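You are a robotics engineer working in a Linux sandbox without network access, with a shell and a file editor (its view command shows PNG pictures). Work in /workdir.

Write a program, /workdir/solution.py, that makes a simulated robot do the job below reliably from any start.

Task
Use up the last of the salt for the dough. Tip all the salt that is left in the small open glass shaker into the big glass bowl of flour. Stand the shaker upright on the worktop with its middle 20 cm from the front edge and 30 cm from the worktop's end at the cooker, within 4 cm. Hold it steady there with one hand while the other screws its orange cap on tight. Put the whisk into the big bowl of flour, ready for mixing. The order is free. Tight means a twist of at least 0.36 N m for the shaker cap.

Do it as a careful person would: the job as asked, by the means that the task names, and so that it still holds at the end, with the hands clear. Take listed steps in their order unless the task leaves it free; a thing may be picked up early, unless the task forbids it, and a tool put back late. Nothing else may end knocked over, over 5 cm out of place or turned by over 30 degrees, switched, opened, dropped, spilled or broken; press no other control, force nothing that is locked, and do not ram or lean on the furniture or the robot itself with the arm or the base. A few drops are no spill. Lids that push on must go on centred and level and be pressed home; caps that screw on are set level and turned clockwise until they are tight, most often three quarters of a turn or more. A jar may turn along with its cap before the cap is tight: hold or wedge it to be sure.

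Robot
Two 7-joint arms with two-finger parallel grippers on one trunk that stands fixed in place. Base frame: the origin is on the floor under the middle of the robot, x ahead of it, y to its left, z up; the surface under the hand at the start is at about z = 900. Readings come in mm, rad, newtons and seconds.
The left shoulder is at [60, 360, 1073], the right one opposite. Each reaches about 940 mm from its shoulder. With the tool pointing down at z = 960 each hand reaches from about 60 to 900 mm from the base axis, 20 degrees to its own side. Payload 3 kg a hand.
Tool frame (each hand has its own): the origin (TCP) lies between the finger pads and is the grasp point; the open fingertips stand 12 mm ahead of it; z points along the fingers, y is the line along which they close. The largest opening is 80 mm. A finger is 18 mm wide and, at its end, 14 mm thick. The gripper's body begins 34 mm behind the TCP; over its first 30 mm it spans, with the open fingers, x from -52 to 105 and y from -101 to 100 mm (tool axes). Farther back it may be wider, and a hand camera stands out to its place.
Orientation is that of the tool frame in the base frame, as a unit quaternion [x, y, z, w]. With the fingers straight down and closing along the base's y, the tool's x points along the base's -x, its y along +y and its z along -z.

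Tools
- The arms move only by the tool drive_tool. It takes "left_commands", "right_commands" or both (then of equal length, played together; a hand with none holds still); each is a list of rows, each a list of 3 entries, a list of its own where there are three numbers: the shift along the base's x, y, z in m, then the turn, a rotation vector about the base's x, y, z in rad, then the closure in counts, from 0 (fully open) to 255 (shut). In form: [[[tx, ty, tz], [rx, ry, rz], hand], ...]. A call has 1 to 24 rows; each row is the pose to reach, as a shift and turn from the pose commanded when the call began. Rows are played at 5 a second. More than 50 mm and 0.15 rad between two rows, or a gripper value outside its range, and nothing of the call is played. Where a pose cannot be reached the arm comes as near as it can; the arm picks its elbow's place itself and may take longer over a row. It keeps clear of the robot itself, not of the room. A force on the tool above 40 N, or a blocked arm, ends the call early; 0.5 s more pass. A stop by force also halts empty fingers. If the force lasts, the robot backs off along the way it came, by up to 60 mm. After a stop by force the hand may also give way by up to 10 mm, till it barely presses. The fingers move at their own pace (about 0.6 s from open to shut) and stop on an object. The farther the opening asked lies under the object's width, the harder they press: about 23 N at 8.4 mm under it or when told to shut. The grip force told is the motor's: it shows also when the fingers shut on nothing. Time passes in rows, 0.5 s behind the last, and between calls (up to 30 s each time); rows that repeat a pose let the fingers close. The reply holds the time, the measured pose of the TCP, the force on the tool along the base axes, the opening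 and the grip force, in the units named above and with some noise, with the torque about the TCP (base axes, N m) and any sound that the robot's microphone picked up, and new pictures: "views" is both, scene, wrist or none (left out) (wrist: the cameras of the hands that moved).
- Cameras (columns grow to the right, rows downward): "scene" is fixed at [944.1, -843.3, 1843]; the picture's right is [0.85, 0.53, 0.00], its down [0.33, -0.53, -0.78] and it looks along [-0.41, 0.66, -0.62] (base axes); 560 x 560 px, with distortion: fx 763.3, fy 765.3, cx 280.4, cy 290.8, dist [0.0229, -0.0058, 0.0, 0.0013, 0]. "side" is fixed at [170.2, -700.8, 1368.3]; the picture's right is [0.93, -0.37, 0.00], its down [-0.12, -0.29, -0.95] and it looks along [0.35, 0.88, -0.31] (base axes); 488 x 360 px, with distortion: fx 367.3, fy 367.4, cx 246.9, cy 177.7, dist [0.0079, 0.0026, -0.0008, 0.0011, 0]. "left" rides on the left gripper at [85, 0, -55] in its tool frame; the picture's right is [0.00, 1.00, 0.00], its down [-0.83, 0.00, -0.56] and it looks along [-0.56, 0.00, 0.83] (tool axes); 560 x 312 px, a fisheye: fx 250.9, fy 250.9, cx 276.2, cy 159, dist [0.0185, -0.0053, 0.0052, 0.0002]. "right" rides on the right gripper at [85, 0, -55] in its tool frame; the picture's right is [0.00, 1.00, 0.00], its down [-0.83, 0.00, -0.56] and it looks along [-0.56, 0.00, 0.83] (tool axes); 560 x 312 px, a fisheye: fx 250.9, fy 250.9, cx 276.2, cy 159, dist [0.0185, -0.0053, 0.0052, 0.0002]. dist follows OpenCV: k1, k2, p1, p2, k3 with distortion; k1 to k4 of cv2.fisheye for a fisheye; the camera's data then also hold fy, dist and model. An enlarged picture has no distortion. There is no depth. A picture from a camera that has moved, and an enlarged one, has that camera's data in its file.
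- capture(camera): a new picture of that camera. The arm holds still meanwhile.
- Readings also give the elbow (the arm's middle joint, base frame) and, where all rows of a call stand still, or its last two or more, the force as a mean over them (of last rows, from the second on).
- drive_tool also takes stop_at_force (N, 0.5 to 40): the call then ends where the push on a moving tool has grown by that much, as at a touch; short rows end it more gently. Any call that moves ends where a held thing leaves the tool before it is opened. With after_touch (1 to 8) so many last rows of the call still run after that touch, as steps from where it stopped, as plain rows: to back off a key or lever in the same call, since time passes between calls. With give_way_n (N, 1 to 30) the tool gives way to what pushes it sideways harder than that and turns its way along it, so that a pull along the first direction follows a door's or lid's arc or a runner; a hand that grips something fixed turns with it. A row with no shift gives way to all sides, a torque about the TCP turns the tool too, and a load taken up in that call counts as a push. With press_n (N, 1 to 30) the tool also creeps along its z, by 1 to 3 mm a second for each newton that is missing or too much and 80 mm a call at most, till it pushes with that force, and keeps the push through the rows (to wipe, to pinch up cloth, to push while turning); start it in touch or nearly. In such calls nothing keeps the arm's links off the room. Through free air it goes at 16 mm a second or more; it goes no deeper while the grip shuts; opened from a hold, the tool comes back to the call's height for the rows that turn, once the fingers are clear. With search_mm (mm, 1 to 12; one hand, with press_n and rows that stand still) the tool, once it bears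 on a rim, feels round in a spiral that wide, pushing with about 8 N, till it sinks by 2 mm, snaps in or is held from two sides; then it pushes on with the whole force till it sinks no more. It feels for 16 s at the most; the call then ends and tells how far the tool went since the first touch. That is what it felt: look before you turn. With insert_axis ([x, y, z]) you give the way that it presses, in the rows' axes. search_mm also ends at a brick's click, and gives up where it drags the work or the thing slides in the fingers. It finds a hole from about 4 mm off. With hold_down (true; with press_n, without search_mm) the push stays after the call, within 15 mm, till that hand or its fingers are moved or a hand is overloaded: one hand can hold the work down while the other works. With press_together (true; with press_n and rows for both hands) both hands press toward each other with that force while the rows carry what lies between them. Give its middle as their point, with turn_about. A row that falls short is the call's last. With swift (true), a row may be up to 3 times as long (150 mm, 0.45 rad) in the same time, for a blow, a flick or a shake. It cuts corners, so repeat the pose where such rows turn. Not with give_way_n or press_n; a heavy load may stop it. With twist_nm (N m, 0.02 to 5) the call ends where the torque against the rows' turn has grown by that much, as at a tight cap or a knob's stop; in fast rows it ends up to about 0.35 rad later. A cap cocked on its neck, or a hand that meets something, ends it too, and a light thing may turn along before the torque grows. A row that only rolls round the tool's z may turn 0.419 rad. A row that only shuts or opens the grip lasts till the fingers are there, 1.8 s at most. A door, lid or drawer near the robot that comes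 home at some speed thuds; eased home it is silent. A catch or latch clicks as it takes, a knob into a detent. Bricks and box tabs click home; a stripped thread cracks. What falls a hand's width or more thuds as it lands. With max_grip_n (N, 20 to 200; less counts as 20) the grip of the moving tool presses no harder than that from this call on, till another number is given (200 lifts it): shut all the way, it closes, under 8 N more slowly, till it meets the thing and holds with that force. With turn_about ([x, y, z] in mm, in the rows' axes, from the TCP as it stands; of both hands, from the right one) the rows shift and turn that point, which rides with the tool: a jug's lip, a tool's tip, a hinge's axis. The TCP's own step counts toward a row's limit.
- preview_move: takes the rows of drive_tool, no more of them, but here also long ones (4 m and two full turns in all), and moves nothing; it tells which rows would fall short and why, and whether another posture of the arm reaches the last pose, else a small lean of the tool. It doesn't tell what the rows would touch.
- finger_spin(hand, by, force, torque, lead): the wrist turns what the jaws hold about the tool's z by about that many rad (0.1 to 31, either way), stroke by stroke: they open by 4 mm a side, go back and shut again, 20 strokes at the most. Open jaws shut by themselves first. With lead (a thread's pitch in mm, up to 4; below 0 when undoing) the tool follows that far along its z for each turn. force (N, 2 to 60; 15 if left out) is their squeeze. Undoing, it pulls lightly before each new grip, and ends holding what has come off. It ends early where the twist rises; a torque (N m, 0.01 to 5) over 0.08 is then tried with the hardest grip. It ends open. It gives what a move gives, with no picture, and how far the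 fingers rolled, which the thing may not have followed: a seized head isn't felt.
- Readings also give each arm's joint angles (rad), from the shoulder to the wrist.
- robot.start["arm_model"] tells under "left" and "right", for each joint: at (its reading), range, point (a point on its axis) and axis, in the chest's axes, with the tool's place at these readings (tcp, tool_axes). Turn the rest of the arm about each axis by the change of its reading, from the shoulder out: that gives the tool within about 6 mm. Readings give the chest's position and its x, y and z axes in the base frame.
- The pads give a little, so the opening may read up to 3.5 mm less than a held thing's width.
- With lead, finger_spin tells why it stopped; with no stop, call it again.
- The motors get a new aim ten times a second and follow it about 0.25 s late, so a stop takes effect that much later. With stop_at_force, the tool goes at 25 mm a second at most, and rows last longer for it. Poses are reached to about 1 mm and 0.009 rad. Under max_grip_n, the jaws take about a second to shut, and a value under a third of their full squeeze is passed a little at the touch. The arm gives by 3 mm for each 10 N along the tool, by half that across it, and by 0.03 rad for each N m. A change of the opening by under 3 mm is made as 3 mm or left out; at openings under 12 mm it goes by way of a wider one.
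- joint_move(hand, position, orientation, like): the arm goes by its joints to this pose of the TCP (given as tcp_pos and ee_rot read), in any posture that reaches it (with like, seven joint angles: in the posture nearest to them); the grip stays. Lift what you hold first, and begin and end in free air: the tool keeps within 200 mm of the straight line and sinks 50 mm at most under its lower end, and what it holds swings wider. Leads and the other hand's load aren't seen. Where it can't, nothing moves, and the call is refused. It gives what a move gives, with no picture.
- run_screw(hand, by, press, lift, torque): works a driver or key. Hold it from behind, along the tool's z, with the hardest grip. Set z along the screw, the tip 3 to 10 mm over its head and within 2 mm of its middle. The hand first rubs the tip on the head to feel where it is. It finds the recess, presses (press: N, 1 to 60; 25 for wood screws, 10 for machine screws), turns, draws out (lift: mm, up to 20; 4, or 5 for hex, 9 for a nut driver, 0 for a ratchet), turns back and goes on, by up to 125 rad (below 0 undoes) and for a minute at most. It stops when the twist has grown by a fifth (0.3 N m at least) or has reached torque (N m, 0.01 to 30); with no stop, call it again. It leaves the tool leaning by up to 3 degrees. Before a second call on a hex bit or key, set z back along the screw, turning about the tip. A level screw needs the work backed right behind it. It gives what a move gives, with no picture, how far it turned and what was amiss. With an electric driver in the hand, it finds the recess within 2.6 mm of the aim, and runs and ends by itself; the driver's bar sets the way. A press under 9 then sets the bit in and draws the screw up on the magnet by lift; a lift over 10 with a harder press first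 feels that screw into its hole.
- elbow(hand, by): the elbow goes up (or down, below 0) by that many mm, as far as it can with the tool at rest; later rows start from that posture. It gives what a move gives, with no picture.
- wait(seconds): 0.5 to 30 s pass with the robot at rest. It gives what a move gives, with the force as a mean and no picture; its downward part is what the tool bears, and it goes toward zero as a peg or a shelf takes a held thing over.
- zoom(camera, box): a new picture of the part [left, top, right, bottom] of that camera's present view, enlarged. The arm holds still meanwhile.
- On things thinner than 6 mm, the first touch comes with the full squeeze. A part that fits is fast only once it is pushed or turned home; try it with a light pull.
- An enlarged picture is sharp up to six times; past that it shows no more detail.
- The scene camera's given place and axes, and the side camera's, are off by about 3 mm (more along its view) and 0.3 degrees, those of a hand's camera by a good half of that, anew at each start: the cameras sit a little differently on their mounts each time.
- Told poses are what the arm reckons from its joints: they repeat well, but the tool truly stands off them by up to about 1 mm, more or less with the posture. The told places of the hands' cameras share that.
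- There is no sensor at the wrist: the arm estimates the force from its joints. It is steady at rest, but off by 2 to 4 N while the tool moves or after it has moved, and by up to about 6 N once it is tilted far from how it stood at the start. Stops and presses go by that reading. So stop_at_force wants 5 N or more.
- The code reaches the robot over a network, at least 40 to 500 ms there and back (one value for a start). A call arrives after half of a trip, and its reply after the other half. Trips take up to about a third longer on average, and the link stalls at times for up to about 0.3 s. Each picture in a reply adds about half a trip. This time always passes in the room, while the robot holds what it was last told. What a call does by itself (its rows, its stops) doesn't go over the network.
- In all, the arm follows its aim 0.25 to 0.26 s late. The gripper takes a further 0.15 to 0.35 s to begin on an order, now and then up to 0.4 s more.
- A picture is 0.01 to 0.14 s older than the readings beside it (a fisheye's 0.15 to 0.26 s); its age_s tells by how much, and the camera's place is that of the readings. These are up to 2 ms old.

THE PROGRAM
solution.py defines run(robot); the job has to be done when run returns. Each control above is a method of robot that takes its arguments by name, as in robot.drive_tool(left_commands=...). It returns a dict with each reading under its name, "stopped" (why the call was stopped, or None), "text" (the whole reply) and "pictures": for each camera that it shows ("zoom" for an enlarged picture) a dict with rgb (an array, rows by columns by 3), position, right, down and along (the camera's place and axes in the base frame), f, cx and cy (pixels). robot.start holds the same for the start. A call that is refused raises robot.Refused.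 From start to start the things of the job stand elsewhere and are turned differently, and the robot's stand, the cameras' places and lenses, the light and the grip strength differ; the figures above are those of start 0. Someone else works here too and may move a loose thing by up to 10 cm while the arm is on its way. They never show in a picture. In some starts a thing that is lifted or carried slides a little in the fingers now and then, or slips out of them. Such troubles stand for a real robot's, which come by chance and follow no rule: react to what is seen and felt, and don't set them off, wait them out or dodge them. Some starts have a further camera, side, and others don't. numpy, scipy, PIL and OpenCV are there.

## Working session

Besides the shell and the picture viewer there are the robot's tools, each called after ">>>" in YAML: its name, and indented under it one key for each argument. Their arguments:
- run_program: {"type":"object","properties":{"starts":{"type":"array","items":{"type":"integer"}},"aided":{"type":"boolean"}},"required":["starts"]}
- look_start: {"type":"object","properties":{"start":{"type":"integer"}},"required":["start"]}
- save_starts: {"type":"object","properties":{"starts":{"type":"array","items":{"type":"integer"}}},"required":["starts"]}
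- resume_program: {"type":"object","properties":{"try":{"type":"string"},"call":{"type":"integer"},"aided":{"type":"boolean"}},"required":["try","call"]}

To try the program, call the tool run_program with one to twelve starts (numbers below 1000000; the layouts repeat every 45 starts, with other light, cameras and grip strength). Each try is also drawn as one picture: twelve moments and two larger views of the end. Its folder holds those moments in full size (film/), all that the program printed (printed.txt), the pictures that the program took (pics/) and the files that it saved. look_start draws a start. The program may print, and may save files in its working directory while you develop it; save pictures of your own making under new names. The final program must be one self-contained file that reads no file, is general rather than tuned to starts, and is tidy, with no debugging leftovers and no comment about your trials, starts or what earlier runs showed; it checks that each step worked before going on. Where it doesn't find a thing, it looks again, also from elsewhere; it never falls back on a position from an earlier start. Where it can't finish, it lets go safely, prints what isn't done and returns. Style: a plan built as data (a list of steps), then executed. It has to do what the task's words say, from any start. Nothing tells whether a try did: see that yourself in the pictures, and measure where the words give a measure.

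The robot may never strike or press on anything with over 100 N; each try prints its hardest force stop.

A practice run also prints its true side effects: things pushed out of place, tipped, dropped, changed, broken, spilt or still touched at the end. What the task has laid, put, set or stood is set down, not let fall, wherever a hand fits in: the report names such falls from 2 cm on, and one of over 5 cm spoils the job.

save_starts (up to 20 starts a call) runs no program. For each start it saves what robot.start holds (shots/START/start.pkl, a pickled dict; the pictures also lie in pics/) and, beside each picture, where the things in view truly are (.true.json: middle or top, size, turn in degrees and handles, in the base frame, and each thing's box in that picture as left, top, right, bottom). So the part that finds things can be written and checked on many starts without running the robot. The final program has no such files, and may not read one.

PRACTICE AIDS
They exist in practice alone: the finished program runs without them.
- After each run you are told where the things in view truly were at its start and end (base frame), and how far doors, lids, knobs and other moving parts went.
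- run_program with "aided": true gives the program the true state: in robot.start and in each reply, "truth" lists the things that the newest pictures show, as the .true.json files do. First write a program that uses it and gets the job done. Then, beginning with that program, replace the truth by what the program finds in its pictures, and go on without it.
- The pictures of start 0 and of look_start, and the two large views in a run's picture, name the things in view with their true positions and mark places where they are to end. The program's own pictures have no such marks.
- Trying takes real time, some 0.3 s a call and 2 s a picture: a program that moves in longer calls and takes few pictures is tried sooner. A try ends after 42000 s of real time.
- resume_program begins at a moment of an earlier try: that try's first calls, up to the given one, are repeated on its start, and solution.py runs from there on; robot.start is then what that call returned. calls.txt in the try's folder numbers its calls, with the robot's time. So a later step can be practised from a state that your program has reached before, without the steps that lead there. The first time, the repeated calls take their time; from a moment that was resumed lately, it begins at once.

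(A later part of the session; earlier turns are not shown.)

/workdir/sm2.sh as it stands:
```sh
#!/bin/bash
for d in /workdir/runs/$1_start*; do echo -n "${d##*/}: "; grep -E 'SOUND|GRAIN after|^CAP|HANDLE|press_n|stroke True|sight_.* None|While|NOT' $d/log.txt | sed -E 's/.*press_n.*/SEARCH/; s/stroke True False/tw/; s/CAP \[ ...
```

>>> run_program:
  starts: [17,18,19,20,21,22,23,24,25,26]
  aided: true

```text
start 17: the program ran to its end; ended at 309 s after 150 calls; force stops 0; side effects: none; picture: runs/022_start17/film.png
truly, at the start (base frame, mm): salt shaker middle [762.0, 42.0, 949.0], turned -75.0 degrees; glass mixing bowl middle [540.0, 120.0, 959.0], turned -90.0 degrees; worktop front top [475.0, 350.0, 900.0], turned -90.0 degrees; whisk middle [490.0, 404.0, 922.0], turned -95.0 degrees; kitchen scale tare button middle [652.0, 196.0, 919.0], slid to -0.0 (shut 0.0, open 2.0); kitchen scale middle [735.0, 255.0, 909.0], turned -87.0 degrees
truly, at the end (base frame, mm): salt shaker middle [546.0, -120.0, 949.0], turned -96.0 degrees; glass mixing bowl middle [540.0, 120.0, 959.0], turned -90.0 degrees; worktop front top [475.0, 350.0, 900.0], turned -90.0 degrees; whisk middle [545.0, 142.0, 991.0], turned -109.0 degrees
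truly, parts that move: kitchen scale tare button slides from 0 (shut) to 2 (open) mm: -0 at the start, -0 to -0 on the way, -0 at the end; top baking unit drawer slides from 0 (shut) to 475 (open) mm: 0 at the start, 0 to 0 on the way, 0 at the end; second baking unit drawer slides from 0 (shut) to 475 (open) mm: 0 at the start, 0 to 0 on the way, 0 at the end; cooker front left knob turns from 180 (shut) to 0 (open) degrees: 180 at the start, 180 to 180 on the way, 180 at the end; right baking cupboard door turns from 0 (shut) to 108 (open) degrees: 0 at the start, 0 to 0 on the way, 0 at the end

start 18: the program ran to its end; ended at 284 s after 149 calls; force stops 0; side effects: none; picture: runs/022_start18/film.png
truly, at the start (base frame, mm): salt shaker middle [826.0, -29.0, 949.0], turned -56.0 degrees; glass mixing bowl middle [590.0, 70.0, 959.0], turned -90.0 degrees; worktop front top [525.0, 300.0, 900.0], turned -90.0 degrees; whisk middle [515.0, 459.0, 922.0], turned 35.0 degrees; shaker cap middle [480.0, -150.0, 911.0], turned -90.0 degrees
truly, at the end (base frame, mm): salt shaker middle [597.0, -167.0, 949.0], turned -108.0 degrees; glass mixing bowl middle [590.0, 70.0, 959.0], turned -90.0 degrees; worktop front top [525.0, 300.0, 900.0], turned -90.0 degrees; whisk middle [595.0, 92.0, 992.0], turned -111.0 degrees
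truly, parts that move: kitchen scale tare button slides from 0 (shut) to 2 (open) mm: -0 at the start, -0 to -0 on the way, -0 at the end; top baking unit drawer slides from 0 (shut) to 475 (open) mm: 0 at the start, 0 to 0 on the way, 0 at the end; second baking unit drawer slides from 0 (shut) to 475 (open) mm: 0 at the start, 0 to 0 on the way, 0 at the end; cooker front left knob turns from 180 (shut) to 0 (open) degrees: 180 at the start, 180 to 180 on the way, 180 at the end; right baking cupboard door turns from 0 (shut) to 108 (open) degrees: 0 at the start, 0 to 0 on the way, 0 at the end

start 19: the program ran to its end; ended at 292 s after 153 calls; force stops 0; side effects: none; picture: runs/022_start19/film.png
truly, at the start (base frame, mm): salt shaker middle [790.0, -110.0, 949.0], turned -39.0 degrees; glass mixing bowl middle [495.0, 100.0, 959.0], turned -11.0 degrees; worktop front top [525.0, 350.0, 900.0], turned -90.0 degrees; whisk middle [535.0, 530.0, 922.0], turned 43.0 degrees; shaker cap middle [480.0, -100.0, 911.0], turned -90.0 degrees
truly, at the end (base frame, mm): salt shaker middle [604.0, -114.0, 949.0], turned -36.0 degrees; glass mixing bowl middle [495.0, 100.0, 959.0], turned -11.0 degrees; worktop front top [525.0, 350.0, 900.0], turned -90.0 degrees; whisk middle [496.0, 123.0, 990.0], turned -110.0 degrees
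truly, parts that move: kitchen scale tare button slides from 0 (shut) to 2 (open) mm: -0 at the start, -0 to -0 on the way, -0 at the end; cooker front left knob turns from 180 (shut) to 0 (open) degrees: 180 at the start, 180 to 180 on the way, 180 at the end; top baking unit drawer slides from 0 (shut) to 475 (open) mm: 0 at the start, 0 to 0 on the way, 0 at the end; second baking unit drawer slides from 0 (shut) to 475 (open) mm: 0 at the start, 0 to 0 on the way, 0 at the end; right baking cupboard door turns from 0 (shut) to 108 (open) degrees: 0 at the start, 0 to 0 on the way, 0 at the end

start 20: the program ran to its end; ended at 294 s after 156 calls; force stops 0; side effects: none; picture: runs/022_start20/film.png
truly, at the start (base frame, mm): salt shaker middle [829.0, 43.0, 949.0], turned 121.0 degrees; glass mixing bowl middle [590.0, 120.0, 959.0], turned -90.0 degrees; worktop front top [525.0, 350.0, 900.0], turned -90.0 degrees; whisk middle [501.0, 462.0, 922.0], turned 37.0 degrees
truly, at the end (base frame, mm): salt shaker middle [597.0, -111.0, 949.0], turned 100.0 degrees; glass mixing bowl middle [590.0, 120.0, 959.0], turned -90.0 degrees; worktop front top [525.0, 350.0, 900.0], turned -90.0 degrees; whisk middle [594.0, 143.0, 991.0], turned -111.0 degrees
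truly, parts that move: kitchen scale tare button slides from 0 (shut) to 2 (open) mm: -0 at the start, -0 to -0 on the way, -0 at the end; top baking unit drawer slides from 0 (shut) to 475 (open) mm: 0 at the start, 0 to 0 on the way, 0 at the end; second baking unit drawer slides from 0 (shut) to 475 (open) mm: 0 at the start, 0 to 0 on the way, 0 at the end; cooker front left knob turns from 180 (shut) to 0 (open) degrees: 180 at the start, 180 to 180 on the way, 180 at the end; right baking cupboard door turns from 0 (shut) to 108 (open) degrees: 0 at the start, 0 to 0 on the way, 0 at the end

start 21: the program ran to its end; ended at 283 s after 149 calls; force stops 1, the hardest at 40 N; side effects: none; picture: runs/022_start21/film.png
truly, at the start (base frame, mm): salt shaker middle [787.0, -93.0, 949.0], turned 146.0 degrees; glass mixing bowl middle [507.0, 47.0, 959.0], turned 91.0 degrees; worktop front top [525.0, 300.0, 900.0], turned -90.0 degrees; whisk middle [482.0, 403.0, 922.0], turned 110.0 degrees
truly, at the end (base frame, mm): salt shaker middle [603.0, -163.0, 949.0], turned 115.0 degrees; glass mixing bowl middle [507.0, 47.0, 959.0], turned 91.0 degrees; worktop front top [525.0, 300.0, 900.0], turned -90.0 degrees; whisk middle [496.0, 66.0, 990.0], turned -71.0 degrees
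truly, parts that move: kitchen scale tare button slides from 0 (shut) to 2 (open) mm: -0 at the start, -0 to -0 on the way, -0 at the end; cooker front left knob turns from 180 (shut) to 0 (open) degrees: 180 at the start, 180 to 180 on the way, 180 at the end; top baking unit drawer slides from 0 (shut) to 475 (open) mm: 0 at the start, 0 to 0 on the way, 0 at the end; right baking cupboard door turns from 0 (shut) to 108 (open) degrees: 0 at the start, 0 to 0 on the way, 0 at the end

start 22: the program ran to its end; ended at 280 s after 151 calls; force stops 0; side effects: none; picture: runs/022_start22/film.png
truly, at the start (base frame, mm): salt shaker middle [707.0, -73.0, 949.0], turned -68.0 degrees; glass mixing bowl middle [590.0, 120.0, 959.0], turned -90.0 degrees; worktop front top [525.0, 350.0, 900.0], turned -90.0 degrees; whisk middle [537.0, 425.0, 922.0], turned -14.0 degrees; kitchen scale tare button middle [702.0, 196.0, 919.0], slid to -0.0 (shut 0.0, open 2.0); shaker cap middle [480.0, -100.0, 911.0], turned -90.0 degrees
truly, at the end (base frame, mm): salt shaker middle [603.0, -115.0, 949.0], turned -109.0 degrees; glass mixing bowl middle [590.0, 120.0, 959.0], turned -90.0 degrees; worktop front top [525.0, 350.0, 900.0], turned -90.0 degrees; whisk middle [599.0, 141.0, 990.0], turned -109.0 degrees
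truly, parts that move: kitchen scale tare button slides from 0 (shut) to 2 (open) mm: -0 at the start, -0 to -0 on the way, -0 at the end; top baking unit drawer slides from 0 (shut) to 475 (open) mm: 0 at the start, 0 to 0 on the way, 0 at the end; second baking unit drawer slides from 0 (shut) to 475 (open) mm: 0 at the start, 0 to 0 on the way, 0 at the end; cooker front left knob turns from 180 (shut) to 0 (open) degrees: 180 at the start, 180 to 180 on the way, 180 at the end; right baking cupboard door turns from 0 (shut) to 108 (open) degrees: 0 at the start, 0 to 0 on the way, 0 at the end

start 23: the program ran to its end; ended at 293 s after 145 calls; force stops 0; side effects: none; picture: runs/022_start23/film.png
truly, at the start (base frame, mm): salt shaker middle [617.0, -65.0, 949.0], turned -163.0 degrees; glass mixing bowl middle [455.0, 120.0, 959.0], turned 175.0 degrees; worktop front top [475.0, 300.0, 900.0], turned -90.0 degrees; whisk middle [463.0, 400.0, 922.0], turned 134.0 degrees
truly, at the end (base frame, mm): salt shaker middle [553.0, -145.0, 949.0], turned -160.0 degrees; glass mixing bowl middle [455.0, 120.0, 959.0], turned 175.0 degrees; worktop front top [475.0, 300.0, 900.0], turned -90.0 degrees; whisk middle [431.0, 136.0, 993.0], turned -40.0 degrees
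truly, parts that move: kitchen scale tare button slides from 0 (shut) to 2 (open) mm: -0 at the start, -0 to -0 on the way, -0 at the end; top baking unit drawer slides from 0 (shut) to 475 (open) mm: 0 at the start, 0 to 0 on the way, 0 at the end; cooker front left knob turns from 180 (shut) to 0 (open) degrees: 180 at the start, 180 to 180 on the way, 180 at the end

start 24: the program ran to its end; ended at 270 s after 141 calls; force stops 0; side effects: none; picture: runs/022_start24/film.png
truly, at the start (base frame, mm): salt shaker middle [655.0, -150.0, 949.0], turned 161.0 degrees; glass mixing bowl middle [540.0, 70.0, 959.0], turned -90.0 degrees; worktop front top [475.0, 300.0, 900.0], turned -90.0 degrees; whisk middle [486.0, 290.0, 922.0], turned 0.0 degrees; kitchen scale tare button middle [652.0, 145.0, 919.0], slid to -0.0 (shut 0.0, open 2.0)
truly, at the end (base frame, mm): salt shaker middle [541.0, -169.0, 949.0], turned 139.0 degrees; glass mixing bowl middle [540.0, 70.0, 959.0], turned -90.0 degrees; worktop front top [475.0, 300.0, 900.0], turned -90.0 degrees; whisk middle [486.0, 290.0, 922.0], turned 0.0 degrees; shaker cap middle [541.0, -169.0, 991.0], turned 133.0 degrees
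truly, parts that move: kitchen scale tare button slides from 0 (shut) to 2 (open) mm: -0 at the start, -0 to -0 on the way, -0 at the end; top baking unit drawer slides from 0 (shut) to 475 (open) mm: 0 at the start, 0 to 0 on the way, 0 at the end; second baking unit drawer slides from 0 (shut) to 475 (open) mm: 0 at the start, 0 to 0 on the way, 0 at the end; cooker front left knob turns from 180 (shut) to 0 (open) degrees: 180 at the start, 180 to 180 on the way, 180 at the end; cooker back left knob turns from 180 (shut) to 0 (open) degrees: 180 at the start, 180 to 180 on the way, 180 at the end
While trying to put the whisk into the bowl: no hand can get at the whisk.
While trying to put the whisk into the bowl: no hand can get at the whisk.
While trying to put the whisk into the bowl: no hand can get at the whisk.
While trying to put the whisk into the bowl: no hand can get at the whisk.
While trying to put the whisk into the bowl: no hand can get at the whisk.
NOT done: put the whisk into the bowl.

start 25: the program ran to its end; ended at 316 s after 148 calls; force stops 0; side effects: none; picture: runs/022_start25/film.png
truly, at the start (base frame, mm): salt shaker middle [783.0, -120.0, 949.0], turned -104.0 degrees; glass mixing bowl middle [542.0, 183.0, 959.0], turned 94.0 degrees; worktop front top [575.0, 350.0, 900.0], turned -90.0 degrees; whisk middle [528.0, 544.0, 922.0], turned -99.0 degrees
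truly, at the end (base frame, mm): salt shaker middle [650.0, -100.0, 949.0], turned -115.0 degrees; glass mixing bowl middle [542.0, 183.0, 959.0], turned 94.0 degrees; worktop front top [575.0, 350.0, 900.0], turned -90.0 degrees; whisk middle [551.0, 204.0, 992.0], turned -110.0 degrees
truly, parts that move: kitchen scale tare button slides from 0 (shut) to 2 (open) mm: -0 at the start, -0 to -0 on the way, -0 at the end; top baking unit drawer slides from 0 (shut) to 475 (open) mm: 0 at the start, 0 to 0 on the way, 0 at the end; second baking unit drawer slides from 0 (shut) to 475 (open) mm: 0 at the start, 0 to 0 on the way, 0 at the end; cooker front left knob turns from 180 (shut) to 0 (open) degrees: 180 at the start, 180 to 180 on the way, 180 at the end; right baking cupboard door turns from 0 (shut) to 108 (open) degrees: 0 at the start, 0 to 0 on the way, 0 at the end

start 26: the program ran to its end; ended at 311 s after 145 calls; force stops 0; side effects: none; picture: runs/022_start26/film.png
truly, at the start (base frame, mm): salt shaker middle [656.0, -116.0, 949.0], turned 135.0 degrees; glass mixing bowl middle [540.0, 70.0, 959.0], turned -90.0 degrees; worktop front top [475.0, 300.0, 900.0], turned -90.0 degrees; whisk middle [530.0, 492.0, 922.0], turned 65.0 degrees; kitchen scale tare button middle [652.0, 145.0, 919.0], slid to -0.0 (shut 0.0, open 2.0)
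truly, at the end (base frame, mm): salt shaker middle [548.0, -173.0, 949.0], turned 109.0 degrees; glass mixing bowl middle [540.0, 70.0, 959.0], turned -90.0 degrees; worktop front top [475.0, 300.0, 900.0], turned -90.0 degrees; whisk middle [545.0, 92.0, 992.0], turned -110.0 degrees; shaker cap middle [548.0, -173.0, 991.0], turned -161.0 degrees
truly, parts that move: kitchen scale tare button slides from 0 (shut) to 2 (open) mm: -0 at the start, -0 to -0 on the way, -0 at the end; top baking unit drawer slides from 0 (shut) to 475 (open) mm: 0 at the start, 0 to 0 on the way, 0 at the end; second baking unit drawer slides from 0 (shut) to 475 (open) mm: 0 at the start, 0 to 0 on the way, 0 at the end; cooker front left knob turns from 180 (shut) to 0 (open) degrees: 180 at the start, 180 to 180 on the way, 180 at the end; right baking cupboard door turns from 0 (shut) to 108 (open) degrees: 0 at the start, 0 to 0 on the way, 0 at the end
```

```bash
cd /workdir && ./sm2.sh 022 && cat src/job.py
```

```text
022_start17: gr 0.71;dz 0.1 tilt 0.0;dz -0.2 tilt 1.3;tw 0.68;HANDLE 0.86;
022_start18: gr 1.02;dz 0.0 tilt 0.0;dz 0.1 tilt 1.3;tw 1.01;HANDLE 0.92;
022_start19: gr 0.83;dz -4.4 tilt -0.0;dz 0.3 tilt 1.3;tw 0.45;tw 0.26;tw 0.57;HANDLE 0.92;
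022_start20: bowl None;gr 1.05;cap None;dz 1.0 tilt -0.0;dz 0.3 tilt 1.8;tw 0.69;HANDLE 0.83;
022_start21: gr 0.99;dz -1.0 tilt 0.0;dz 0.2 tilt 1.5;tw 0.77;HANDLE 0.94;
022_start22: gr 0.87;cap None;dz -3.0 tilt 0.0;dz 0.2 tilt 1.2;tw 0.76;HANDLE 0.95;
022_start23: gr 0.92;dz -0.7 tilt 0.0;dz 0.3 tilt 0.9;tw 0.68;HANDLE 0.90;
022_start24: gr 0.76;dz 5.4 tilt 0.0;dz -1.9 tilt -2.3;tw 0.89;!! no hand can get at the whisk.;!! no hand can get at the whisk.;!! no hand can get at the whisk.;!! no hand can get at the whisk.;!! no hand can get at the whisk.;NOT done: put the whisk into the bowl.;
022_start25: gr 0.92;dz 0.4 tilt 0.0;dz -0.1 tilt 1.3;tw 0.52;HANDLE 0.92;
022_start26: gr 0.81;dz 0.7 tilt 0.0;dz 0.3 tilt 1.5;tw 0.65;HANDLE 0.89;


HOLDER, CAPPER, WHISKER = "right", "left", "left"
Vantage = namedtuple("Vantage", "hand point dip")
PARKED = {"left": Vantage("left", (480, 330, 1375), 75), "right": Vantage("right", (430, -400, 1350), 75)}
VANTAGES = [Vantage("right", (498, -200, 1375), 75), Vantage("right", (580, -110, 1320), 90),
            Vantage("right", (600, -290, 1290), 90), Vantage("right", (400, -280, 1375), 75),
            Vantage("right", (480, -20, 1290), 75), PARKED["left"], Vantage("left", (560, 500, 1300), 75),
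            Vantage("left", (580, 150, 1320), 90), Vantage("left", (420, 480, 1350), 75)]
TRANSIT, POUR_HEIGHT = TOP + 310.0, RIM + 122.0
SIDE_REST = [[0, 0.5, 0, 1.8, 2.0, 1.3, 0.8]]
SCREW_DIP, SCREW_OPENING = 65 * DEG, 54.0
WHISK_TILT = 28 * DEG

Sighting = namedtuple("Sighting", "point azimuth", defaults=[0.0])
Grasp = namedtuple("Grasp", "hand p R q")
Hold = namedtuple("Hold", "what p R width")


def apart(a, b):
    return np.linalg.norm(np.asarray(a)[:2] - np.asarray(b)[:2])


def entry(p, R):
    """The pose high over a place where an arm changes its posture."""
    return at(p - 200 * R[:, 2], TRANSIT), R


def roomy(options, opening, obstacles, least):
    """The options (cost, p, R) that leave the hand room, as poses, the best first."""
    rooms = [(clearance(p, R, opening, obstacles), cost, p, R) for cost, p, R in options]
    ranked = sorted(((cost + 20 / room, p, R) for room, cost, p, R in rooms if room > least), key=lambda o: o[0])
    return [(p, R) for _, p, R in ranked]


class Job:
    """What is known of the things, and the actions that the plan is made of."""

    def __init__(self, robot):
        self.rig = Rig(robot)
        self.corner = self.place = self.bowl = self.shaker = self.whisk = None
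        self.held_ring = self.held_cap = None
        self.holds, self.openings = {}, {hand: 80 for hand in PARKED}
        self.cap_is_on = False

    # Getting about

    def rise(self, hand):
        rig = self.rig
        p, R = rig.pose(hand)
        if p[2] < TRANSIT - 10:
            stopped = rig.play(hand, rig.line(hand, [(at(p, max(p[2], RIM + 60)), R), entry(p, R)], 35, 0.1))
            if stopped or rig.pose(hand)[0][2] < RIM + 100:
                raise Trouble(f"the {hand} hand cannot rise")

    def overlook(self, vantage):
        rig, hand = self.rig, vantage.hand
        point, looking = np.array(vantage.point, float), tool_axes(np.pi, vantage.dip * DEG)
        p, R = rig.pose(hand)
        if np.linalg.norm(p - point) < 5:
            return
        self.rise(hand)
        if np.linalg.norm(turn_between(R, looking)) < 0.4:
            rig.play(hand, rig.line(hand, [(point, looking)], 48, 0.12))
        if np.linalg.norm(rig.pose(hand)[0] - point) > 30:
            rig.swing_to(hand, point, looking, rig.posture(hand, [(point, looking)]))

    def park(self, hand):
        self.overlook(PARKED[hand])

    def make_way(self, hand):
        """Park the other hand, unless it holds something."""
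        other = "left" if hand == "right" else "right"
        if other not in self.holds:
            self.park(other)

    def enter(self, grasp):
        self.make_way(grasp.hand)
        self.rise(grasp.hand)
        self.rig.swing_to(grasp.hand, *entry(grasp.p, grasp.R), grasp.q)

    def obstacles(self, *but):
        things = {"bowl": (self.bowl, BOWL_RADIUS, RIM), "shaker": (self.shaker, SHAKER_RADIUS, MOUTH + 7)}
        return [Pillar(*thing) for name, thing in things.items() if name not in but and thing[0] is not None]

    def choose(self, what, hands, options, opening, obstacles, rests=None):
        """The best of the options that an arm can reach in some posture."""
        for p, R in roomy(options, opening, obstacles, 4):
            for hand in hands:
                q = self.rig.posture(hand, [entry(p, R), (p + UP * 130, R), (p, R)], rests)
                if q is not None:
                    return Grasp(hand, p, R, q)
        raise Trouble(f"no hand can get at the {what}")

    def carry_pose(self, hand, options, opening, obstacles):
        """The best of the options that the arm can go to from its present posture."""
        for p, R in roomy(options, opening, obstacles, 3):
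            if self.rig.arms[hand].follows(self.rig.joints(hand), [(p + UP * 60, R), (p, R)]):
                return p, R
        raise Trouble(f"the {hand} hand cannot bring its load to its place")

    # Looking

    def search(self, what, sight, near):
        """Look for a thing from one vantage after another, beginning nearest to where it may be."""
        for vantage in sorted((v for v in VANTAGES if v.hand not in self.holds), key=lambda v: apart(v.point, near)):
            self.make_way(vantage.hand)
            self.overlook(vantage)
            found = sight(vantage.hand, None)
            if found is not None:
                return found
        raise Trouble(f"the {what} was not found")

    def region(self, expected, reach=130):
        if expected is None:
            return self.corner - 20, self.corner + [640, 1400, 0]
        return expected.point - reach, expected.point + reach

    def sight_corner(self, hand, _):
        return find_corner(self.rig.look(hand))

    def sight_bowl(self, hand, _=None):
        found = find_bowl(self.rig.look(hand), self.corner, self.corner + [500, 1000, 0])
        if found is not None:
            self.bowl = found
        return found

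    def sight_round(self, hand, expected, candidates, fit):
        """Enlarge each likely place, the expected one first, until the thing's outline fits there."""
        def guesses():
            if expected is not None:
                yield expected.point
            yield from candidates(self.rig.look(hand), *self.region(expected))

        for guess in guesses():
            eye = self.rig.camera(hand).position
            if apart(guess, self.bowl) > BOWL_RADIUS and apart(guess, eye) < 1.2 * (eye[2] - guess[2]):
                view = self.rig.zoom(hand, guess, 50)
                for better in candidates(view, guess - 55, guess + 55)[:2]:
                    found = fit(view, better)
                    if found is not None:
                        return Sighting(found)
        return None

    def sight_shaker(self, hand, expected):
        found = self.sight_round(hand, expected, ring_candidates, fit_standing_shaker)
        self.shaker = None if found is None else found.point
        return found

    def sight_cap(self, hand, expected, top=TOP + CAP_HEIGHT):
        return self.sight_round(hand, expected, functools.partial(cap_candidates, top=top), fit_lone_cap)

    def sight_whisk(self, hand, expected):
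        found = find_whisk(self.rig.look(hand), *self.region(expected), expected and expected.azimuth)
        if found is None:
            return None
        middle, azimuth = found
        self.whisk = Sighting(middle + 10 * heading(azimuth), azimuth)
        return self.whisk

    # Taking and putting

    def pick(self, what, sight, near, plan, opening, width, heights):
        """Find a thing and close a hand on it from above, looking again on the way down in case it has moved."""
        rig, seen = self.rig, None
        for _ in range(4):
            seen = seen or self.search(what, sight, near)
            hand, p, R, _ = grasp = plan(seen)
            self.enter(grasp)
            self.release(hand, 80)
            for height in heights:
                rig.move(hand, p + UP * height, R)
                before, seen = seen, sight(hand, seen)
                if seen is None:
                    break
                swing = (seen.azimuth - before.azimuth + np.pi) % (2 * np.pi) - np.pi
                if apart(seen.point, before.point) > 15 or abs(swing) > 0.2:
                    break
                p, R = seen.point + turn(UP * swing) @ (p - before.point), turn(UP * swing) @ R
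            else:
                self.release(hand, opening)
                rig.travel(hand, [(p + UP * (heights[-1] - 10), R), (p, R)], step=5, stop_at_force=7)
                self.close_on(hand, what, width)
                return hand
            near = before.point
        raise Trouble(f"the {what} does not stay where it is seen")

    def close_on(self, hand, what, width, force=200):
        if abs(self.rig.grip(hand, 0, max_grip_n=force) - width) > 5:
            raise Trouble(f"the fingers did not close on the {what}")
        self.holds[hand] = Hold(what, *self.rig.pose(hand), self.rig.width(hand))

    def check_hold(self, hand):
        hold = self.holds[hand]
        if abs(self.rig.width(hand) - hold.width) > 3:
            raise Trouble(f"the {hold.what} has slipped in the fingers")

    def carry(self, hand, waypoints, step=22.0, swing=0.1):
        self.rig.travel(hand, waypoints, step, swing)
        self.check_hold(hand)

    def release(self, hand, opening=None):
        """Open the fingers, by default as far as they were before they closed."""
        self.openings[hand] = opening or self.openings[hand]
        self.rig.grip(hand, self.openings[hand])
        self.holds.pop(hand, None)

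    def set_down(self, hand, p):
        """Lower what the hand holds until it stands; the hand is then at p, unless the thing has slid."""
        rig = self.rig
        for _ in range(4):
            before = rig.pose(hand)[0][2]
            rig.feel(hand, p - UP * 6, 5, step=5)
            height = rig.pose(hand)[0][2]
            if height < p[2] + 8 or height > before - 2:
                return

    def round_the_bowl(self, start, end):
        """Points on a way between two places that keeps a carried shaker and the fingers off the bowl."""
        least = min(BOWL_RADIUS + 65, apart(start, self.bowl), apart(end, self.bowl))
        middle = at(self.bowl, end[2])
        return [middle + unit(p - middle) * max(least, apart(p, middle)) for p in np.linspace(start, end, 7)[1:]]

    # The worktop and the bowl

    def survey(self):
        self.corner, azimuth = self.search("worktop's corner", self.sight_corner, (500, -300))
        self.place = self.corner + PLACE_FROM_FRONT * heading(azimuth) + PLACE_FROM_END * heading(azimuth + np.pi / 2)
        self.search("bowl", self.sight_bowl, PARKED["left"].point)

    def stand_point(self):
        """Where to stand the shaker: in its place, a little to the side away from the bowl if that is close."""
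        shift = np.clip(BOWL_RADIUS + 110 - apart(self.place, self.bowl), 0, 15)
        return self.place + unit(self.place - self.bowl) * shift

    # The shaker

    def plan_shaker_pick(self, seen):
        options = []
        for dip in np.array([90, 70, 55]) * DEG:
            z = MOUTH - (28 - 18 * np.cos(dip)) / np.sin(dip)
            options += [(np.cos(dip) + 0.2 * np.cos(azimuth - 2.5), at(seen.point, z), tool_axes(azimuth, dip))
                        for azimuth in np.arange(-180, 180, 15) * DEG]
        return self.choose("shaker", ("right", "left"), options, 70, self.obstacles("shaker"))

    def bring_shaker(self):
        """Move the shaker to its place, where there is room to take it from the side."""
        rig = self.rig
        if self.cap_is_on or (self.shaker is not None and apart(self.shaker, self.stand_point()) < 12):
            return
        near = self.corner + [320, 380, 0] if self.shaker is None else self.shaker
        hand = self.pick("shaker", self.sight_shaker, near, self.plan_shaker_pick, 70, 42.5, (130, 55))
        p, R = rig.pose(hand)
        target = at(self.stand_point(), p[2])
        options = [(abs(swing), target, turn(UP * swing) @ R) for swing in np.arange(-165, 166, 15) * DEG]
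        swing = turn_between(R, self.carry_pose(hand, options, 70, self.obstacles("shaker"))[1])
        self.carry(hand, [(p + UP * 40, R)], step=15)
        way = self.round_the_bowl(p + UP * 40, target + UP * 40)
        rig.travel(hand, [(q, turn(swing * (k + 1) / len(way)) @ R) for k, q in enumerate(way)], step=22, swing=0.1)
        self.set_down(hand, target)
        self.release(hand)
        self.shaker = at(target, MOUTH)
        rig.move(hand, target + UP * 110)

    def hold_shaker(self, height=57.0, dip=4 * DEG):
        """Close the holding hand round the standing shaker from the side."""
        rig = self.rig
        options = [(abs(azimuth - 100) / 30, at(self.shaker, TOP + height), tool_axes(azimuth * DEG, dip))
                   for azimuth in range(60, 106, 5)]
        _, p, R, _ = grasp = self.choose("shaker", [HOLDER], options, 80, self.obstacles("shaker"), SIDE_REST)
        back = -75 * unit(at(R[:, 2], 0))
        self.enter(grasp)
        self.release(HOLDER, 80)
        rig.move(HOLDER, p + back + UP * 100, R)
        sight = self.sight_capped_shaker if self.cap_is_on else self.sight_shaker
        seen = sight(HOLDER, Sighting(self.shaker))
        if seen is None or apart(seen.point, p) > 15:
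            raise Trouble("the shaker is no longer in its place")
        p = at(seen.point, p[2])
        if height > 60: LOG('GRAIN before', graininess(self.rig.zoom(HOLDER, at(self.shaker, TOP + 20), 35), self.shaker))
        rig.move(HOLDER, p + back + UP * 25, R)
        rig.travel(HOLDER, [(p + back, R), (p, R)], step=5, stop_at_force=9)
        self.close_on(HOLDER, "shaker", 42.5)

    def ring_in_hand(self, middle, axis):
        """The middle and the axis of the shaker's mouth in the holding hand's frame, from a guess at them."""
        p, R = self.rig.pose(HOLDER)
        view = self.rig.zoom(HOLDER, p + R @ middle, 40)
        for slide in (0, 8, 16):
            found = fit_ring(view, p + R @ (middle - slide * axis), R @ axis, R[:, 1])
            if found is not None:
                LOG('RING', slide, (found[0] - p) @ R - middle, np.degrees(np.arcsin(np.cross(axis, found[1] @ R)[1])).round(1))
                return (found[0] - p) @ R, found[1] @ R
        raise Trouble("the shaker is not seen in the hand")

    def lift_shaker(self):
        self.hold_shaker(63.0, 8 * DEG)
        p, R = self.rig.pose(HOLDER)
        self.held_ring = self.ring_in_hand((at(p, MOUTH) - p) @ R, UP @ R)
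        self.carry(HOLDER, [(at(p, POUR_HEIGHT), R)])
        mouth, axis = self.ring_in_hand(*self.held_ring)
        if np.linalg.norm(mouth - self.held_ring[0]) > 12 or axis @ self.held_ring[1] < np.cos(12 * DEG):
            raise Trouble("the shaker has slid in the fingers")

    def tipping_poses(self):
        """Poses that roll the shaker over sideways with its mouth above the middle of the bowl."""
        for azimuth in np.array([75, 60, 90, 45]) * DEG:
            R = tool_axes(azimuth, 4 * DEG)
            over = at(self.bowl - 32 * heading(azimuth + np.pi / 2), POUR_HEIGHT)
            poses = [(over, turn(-R[:, 2] * roll * DEG) @ R) for roll in (0, 85, 170)]
            if self.rig.arms[HOLDER].follows(self.rig.joints(HOLDER), poses):
                return poses
        raise Trouble("the hand cannot tip the shaker over the bowl")

    def pour(self):
        for _ in range(3):
            bowl, poses = self.bowl, self.tipping_poses()
            self.carry(HOLDER, poses[:1])
            if self.sight_bowl(CAPPER) is not None and apart(self.bowl, bowl) < 20:
                break
        else:
            raise Trouble("the bowl is not seen under the shaker")
        self.rig.travel(HOLDER, poses[1:], swing=0.08)
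        self.rig.call("wait", seconds=1.5)
        self.carry(HOLDER, poses[1::-1], swing=0.14)

    def stand_shaker(self):
        hold = self.holds[HOLDER]
        self.carry(HOLDER, [(at(self.stand_point(), POUR_HEIGHT), hold.R)])
        mouth, axis = self.ring_in_hand(*self.held_ring)
        R = turn(np.cross(hold.R @ axis, hold.R @ self.held_ring[1])) @ hold.R
        target = at(self.stand_point(), hold.p[2]) + hold.R @ self.held_ring[0] - R @ mouth
        self.carry(HOLDER, [(at(target, POUR_HEIGHT), R), (target + UP * 30, R)])
        self.set_down(HOLDER, target)
        self.release(HOLDER)
        self.shaker = at(self.stand_point(), MOUTH)
        self.withdraw_holder()

    def withdraw_holder(self):
        p, R = self.rig.pose(HOLDER)
        back = -75 * unit(at(R[:, 2], 0))
        self.rig.travel(HOLDER, [(p + UP * 2 + back, R), (p + back + UP * 100, R)], step=20)

    def check_empty(self):
        if self.sight_shaker(HOLDER, Sighting(self.shaker)) is None:
            raise Trouble("the shaker is not standing where it was put")
        grains = graininess(self.rig.zoom(HOLDER, at(self.shaker, TOP + 20), 35), self.shaker)
        LOG('GRAIN after', grains)
        if grains > 2.0:
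            raise Trouble("there is still salt in the shaker")

    # The cap

    def plan_cap_pick(self, seen):
        options = [(slant / 8 + abs(azimuth - 20) / 90, at(seen.point, TOP + 15 + slant / 15),
                    tool_axes(azimuth * DEG, (90 - slant) * DEG))
                   for slant in (25, 30, 35, 40) for azimuth in range(-60, 116, 5)]
        return self.choose("cap", [CAPPER], options, 58, self.obstacles())

    def cap_in_hand(self, top, axis, may_tilt):
        """The middle of the cap's top and its axis in the capping hand's frame, from a guess at them."""
        p, R = self.rig.pose(CAPPER)
        view = self.rig.zoom(CAPPER, p, 38)
        found = fit_cap(view, p + R @ top, R @ axis, R[:, 1] if may_tilt else None)
        if found is None:
            raise Trouble("the cap is not seen in the hand")
        LOG('CAP', (found[0] - p) @ R - top, 'dz', round((found[0] - p - R @ top)[2], 1), 'tilt', np.degrees(np.arcsin(np.cross(axis, found[1] @ R)[1])).round(1))
        return (found[0] - p) @ R, found[1] @ R

    def take_cap(self):
        if self.cap_is_on:
            return
        self.pick("cap", self.sight_cap, self.place - [100, 0, 0], self.plan_cap_pick, 58, 41.5, (140, 45))
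        p, R = self.rig.pose(CAPPER)
        self.held_cap = self.cap_in_hand((at(p, TOP + CAP_HEIGHT) - p) @ R, UP @ R, False)
        waiting = turn(UP * (-55 * DEG - np.arctan2(R[1, 2], R[0, 2]))) @ R
        aside = self.shaker + 130 * heading(155 * DEG)
        self.carry(CAPPER, [(at(p, RIM + 70), R)])
        self.carry(CAPPER, [(at(aside, RIM + 70), waiting)], swing=0.13)

    def screw_obstacles(self):
        return self.obstacles("shaker") + [OtherHand(*self.rig.pose(HOLDER), self.rig.width(HOLDER))]

    def aim_cap(self):
        """Look at the held cap and the mouth from just beside it: the hand's pose with the cap level on the rim."""
        rig, hold = self.rig, self.holds[CAPPER]
        seated = at(self.shaker, hold.p[2] + SHAKER_HEIGHT - CAP_OVERLAP)
        options = [(0, seated, turn(UP * swing) @ hold.R) for swing in np.arange(-175, 30, 5) * DEG]
        _, R = self.carry_pose(CAPPER, options, SCREW_OPENING, self.screw_obstacles())
        peek = at(self.shaker - 48 * unit(at(R[:, 2], 0)), MOUTH + 45)
        self.carry(CAPPER, [(at(peek, rig.pose(CAPPER)[0][2]), R), (peek, R), (peek, R)])
        top, axis = self.cap_in_hand(*self.held_cap, True)
        mouth = fit_mouth(rig.zoom(CAPPER, self.shaker, 32), self.shaker)
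        if mouth is None:
            raise Trouble("the shaker's mouth is not seen from the capping hand")
        LOG('MOUTH', mouth)
        self.shaker = mouth
        R = rig.pose(CAPPER)[1]
        tilt = np.cross(R @ axis, UP)
        if np.linalg.norm(tilt) > 8 * DEG or np.linalg.norm(top - self.held_cap[0]) > 8:
            raise Trouble("the cap has slid in the fingers")
        if np.linalg.norm(tilt) > 3 * DEG:
            R = turn(tilt) @ R
        slide = (hold.R @ self.held_cap[0] - R @ top)[2]
        return at(self.shaker - R @ (top - axis * CAP_HEIGHT), hold.p[2] + SHAKER_HEIGHT + slide), R

    def set_cap(self):
        rig = self.rig
        if self.cap_is_on:
            return self.return_to_cap()
        on_rim, R = self.aim_cap()
        seated = on_rim - UP * CAP_OVERLAP
        self.carry(CAPPER, [(at(on_rim, rig.pose(CAPPER)[0][2]), R), (on_rim + UP * 7, R)], step=12)
        rig.move(CAPPER, on_rim + UP * 6, R)
        rig.feel(CAPPER, seated - UP * 0.5, 5, step=1.5)
        if rig.pose(CAPPER)[0][2] > seated[2] + 5:
            rig.play(CAPPER, [rig.pose(CAPPER)] * 6, press_n=8, search_mm=4, insert_axis=[0, 0, -1])
        if rig.pose(CAPPER)[0][2] > seated[2] + 5:
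            raise Trouble("the cap did not go down over the neck")
        self.cap_is_on = True
        ahead = unit(at(R[:, 2], 0))
        by_capper = rig.pose(CAPPER)[0] + ((self.shaker - on_rim) @ ahead) * ahead
        self.shaker = at((by_capper + rig.pose(HOLDER)[0]) / 2, MOUTH)
        self.release(CAPPER, SCREW_OPENING)

    def sight_capped_shaker(self, hand, expected):
        found = self.sight_cap(hand, Sighting(at(expected.point, CAPPED_TOP)), CAPPED_TOP)
        if found is not None:
            self.shaker = at(found.point, MOUTH)
        return found

    def return_to_cap(self):
        """Bring the open capping hand down round the cap that already sits on the held shaker."""
        p = at(self.rig.pose(HOLDER)[0], MOUTH + 2)
        options = [(0, p, tool_axes(azimuth * DEG, SCREW_DIP)) for azimuth in range(-80, -30, 5)]
        grasp = self.choose("cap", [CAPPER], options, SCREW_OPENING, self.screw_obstacles())
        self.enter(grasp)
        self.release(CAPPER, SCREW_OPENING)
        self.rig.travel(CAPPER, [(p + UP * 130, grasp.R), (p + UP * 30, grasp.R)])
        self.rig.move(CAPPER, p, step=5, stop_at_force=7)
        self.shaker = at(p, MOUTH)

    def stroke_range(self, p):
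        """The widest span of azimuths through which the capping hand can turn on the cap."""
        arm, obstacles, q, runs = self.rig.arms[CAPPER], self.screw_obstacles(), self.rig.joints(CAPPER), [[]]
        for azimuth in np.arange(-10, -100, -3) * DEG:
            R = tool_axes(azimuth, SCREW_DIP)
            if clearance(p, R, SCREW_OPENING, obstacles) > 3.5 and arm.follows(q, [(p, R)]):
                runs[-1].append(azimuth)
            else:
                runs.append([])
        run = max(runs, key=len)
        if len(run) < 6:
            raise Trouble("there is no room to turn the cap")
        return run[0], max(run[-1], run[0] - 48 * DEG)

    def screw_cap(self):
        """Turn the cap stroke by stroke; once it resists, short strokes tighten it and measure the twist."""
        rig = self.rig
        p = at(self.shaker, MOUTH + 2)
        first, last = self.stroke_range(p)
        snug = False
        for _ in range(int(4 * np.pi / (first - last))):
            rig.move(CAPPER, p, tool_axes(first, SCREW_DIP), step=10, swing=0.14)
            self.close_on(CAPPER, "cap", 41.5, force=25)
            end = tool_axes(first - 17 * DEG if snug else last, SCREW_DIP)
            rows = rig.line(CAPPER, [(p, end)], 10, 0.04 if snug else 0.08)
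            stopped = rig.play(CAPPER, rows, **({} if snug else {"twist_nm": 0.55}))
            loaded = rig.twist(CAPPER) - rig.twist(HOLDER)
            self.release(CAPPER)
            twist = (loaded - rig.twist(CAPPER) + rig.twist(HOLDER)) / 2
            LOG('stroke', snug, bool(stopped), round(twist, 2))
            if snug and twist > TIGHT_NM + 0.14:
                return
            snug = bool(stopped) or twist > 0.25
        raise Trouble("the cap does not come tight")

    def leave_shaker(self):
        rig = self.rig
        rig.move(CAPPER, rig.pose(CAPPER)[0] + UP * 110, step=20)
        self.release(CAPPER, 80)
        self.release(HOLDER)
        self.withdraw_holder()
        self.park(HOLDER)

    def check_cap(self):
        seen = self.sight_capped_shaker(CAPPER, Sighting(self.shaker))
        if seen is None or apart(seen.point, self.place) > PLACE_TOLERANCE - 8:
            raise Trouble("the capped shaker is not seen in its place")

    # The whisk

    def plan_whisk_pick(self, seen):
        options = [(cost + abs(shift) / 8 + abs(skew) / 3, at(seen.point + shift * heading(seen.azimuth), TOP + 15),
                    tool_axes(seen.azimuth + flip + skew * DEG, 90 * DEG))
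                   for cost, flip in ((0, np.pi), (2, 0)) for shift in (0, 15, 30, -15) for skew in (0, 12, -12, 24, -24)]
        return self.choose("whisk", [WHISKER], options, 55, self.obstacles())

    def take_whisk(self):
        self.pick("whisk", self.sight_whisk, PARKED[WHISKER].point, self.plan_whisk_pick, 55, 23, (220, 90))
        self.carry(WHISKER, [(at(self.holds[WHISKER].p, RIM + 70), None)])

    def lay_whisk(self):
        """Lay the whisk with its wires in the flour and its handle on the rim."""
        rig, hand = self.rig, WHISKER
        _, p, R, _ = self.holds[hand]
        lying = R[:, 0] * np.sign(R[:, 0] @ heading(self.whisk.azimuth))
        inward = (p - self.whisk.point) @ lying
        reach, height = 100 - inward * np.cos(WHISK_TILT), RIM + 6 - inward * np.sin(WHISK_TILT)
        tilted = turn(np.cross(UP, lying) * WHISK_TILT) @ R
        options = [(-np.cos(azimuth + 110 * DEG), at(self.bowl - reach * heading(azimuth), height),
                    turn(UP * (azimuth - np.arctan2(lying[1], lying[0]))) @ tilted)
                   for azimuth in np.arange(-180, 180, 10) * DEG]
        end, tilted = self.carry_pose(hand, options, 45, self.obstacles("bowl"))
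        way = unit(at(self.bowl - end, 0))
        level = turn(-np.cross(UP, way) * WHISK_TILT) @ tilted
        self.carry(hand, [(at(end - 60 * way, RIM + 100), level)], step=25)
        self.search("bowl", self.sight_bowl, PARKED[HOLDER].point)
        end = at(self.bowl - reach * way, height)
        self.carry(hand, [(at(end, RIM + 100), level), (end + UP * 40, tilted)], step=15, swing=0.08)
        rig.feel(hand, end, 5)
        self.release(hand, 45)
        p, R = rig.pose(hand)
        rig.move(hand, p - 70 * R[:, 2], step=20)

    def check_whisk(self):
        def sight(hand, _):
            score = handle_in_bowl(self.rig.look(hand), self.bowl); LOG('HANDLE', score)
            return True if score > 0.65 else None

        self.search("whisk's handle on the bowl's rim", sight, self.bowl + [0, 250, 0])

    # Giving up

    def bring_back(self, hand):
        """Take what the hand carries back over the place where it was picked up; an empty hand leaves."""
        if hand not in self.holds or self.rig.width(hand) < 10:
            return self.leave(hand)
        here, hold = self.rig.pose(hand)[0], self.holds[hand]
        if apart(here, hold.p) > 10:
            high = max(here[2], POUR_HEIGHT if hand == HOLDER else RIM + 70)
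            upright = [(at(here, high), hold.R)] if hand == HOLDER else []
            self.rig.travel(hand, [(at(here, high), None)] + upright + [(at(hold.p, high), None)], step=22)

    def put_back(self, hand):
        if hand in self.holds:
            here, hold = self.rig.pose(hand)[0], self.holds[hand]
            if here[2] > hold.p[2] + 5 and self.rig.width(hand) > 10:
                self.rig.move(hand, at(hold.p, here[2]), hold.R)
                self.set_down(hand, hold.p)
            self.leave(hand)

    def leave(self, hand):
        self.release(hand)
        p, R = self.rig.pose(hand)
        if R[2, 2] > -0.5 and p[2] < RIM + 30:
            self.withdraw_holder()
        self.park(hand)

    def let_go(self):
        """Put back whatever is held and take the hands away, the upper one first."""
        for action, hand in ((self.bring_back, CAPPER), (self.bring_back, HOLDER),
                             (self.put_back, HOLDER), (self.put_back, CAPPER)):
            try:
                action(hand)
            except Trouble as trouble:
                print(f"While letting go: {trouble}.")


Step = namedtuple("Step", "name needs actions")
PLAN = [
    Step("find the worktop's corner and the bowl", None, [Job.survey]),
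    Step("tip the salt into the bowl", 0,
         [Job.bring_shaker, Job.lift_shaker, Job.pour, Job.stand_shaker, Job.check_empty]),
    Step("stand the shaker in its place and screw its cap on", 1,
         [Job.bring_shaker, Job.take_cap, Job.hold_shaker, Job.set_cap, Job.screw_cap, Job.leave_shaker, Job.check_cap]),
    Step("put the whisk into the bowl", 0, [Job.take_whisk, Job.lay_whisk, Job.check_whisk]),
]


def attempt(job, step, tries=5):
    for _ in range(tries):
        try:
            if job.holds:
                raise Trouble("a hand is not free")
            for action in step.actions:
                LOG('==', action.__name__)
                action(job)
            return True
        except Trouble as trouble:
            print(f"While trying to {step.name}: {trouble}.")
            job.let_go()
    return False


def run(robot):
    job, done = Job(robot), []
    for step in PLAN:
        done.append((step.needs is None or done[step.needs]) and attempt(job, step))
    for step, finished in zip(PLAN, done):
        print(f"{'Done' if finished else 'NOT done'}: {step.name}.")
```

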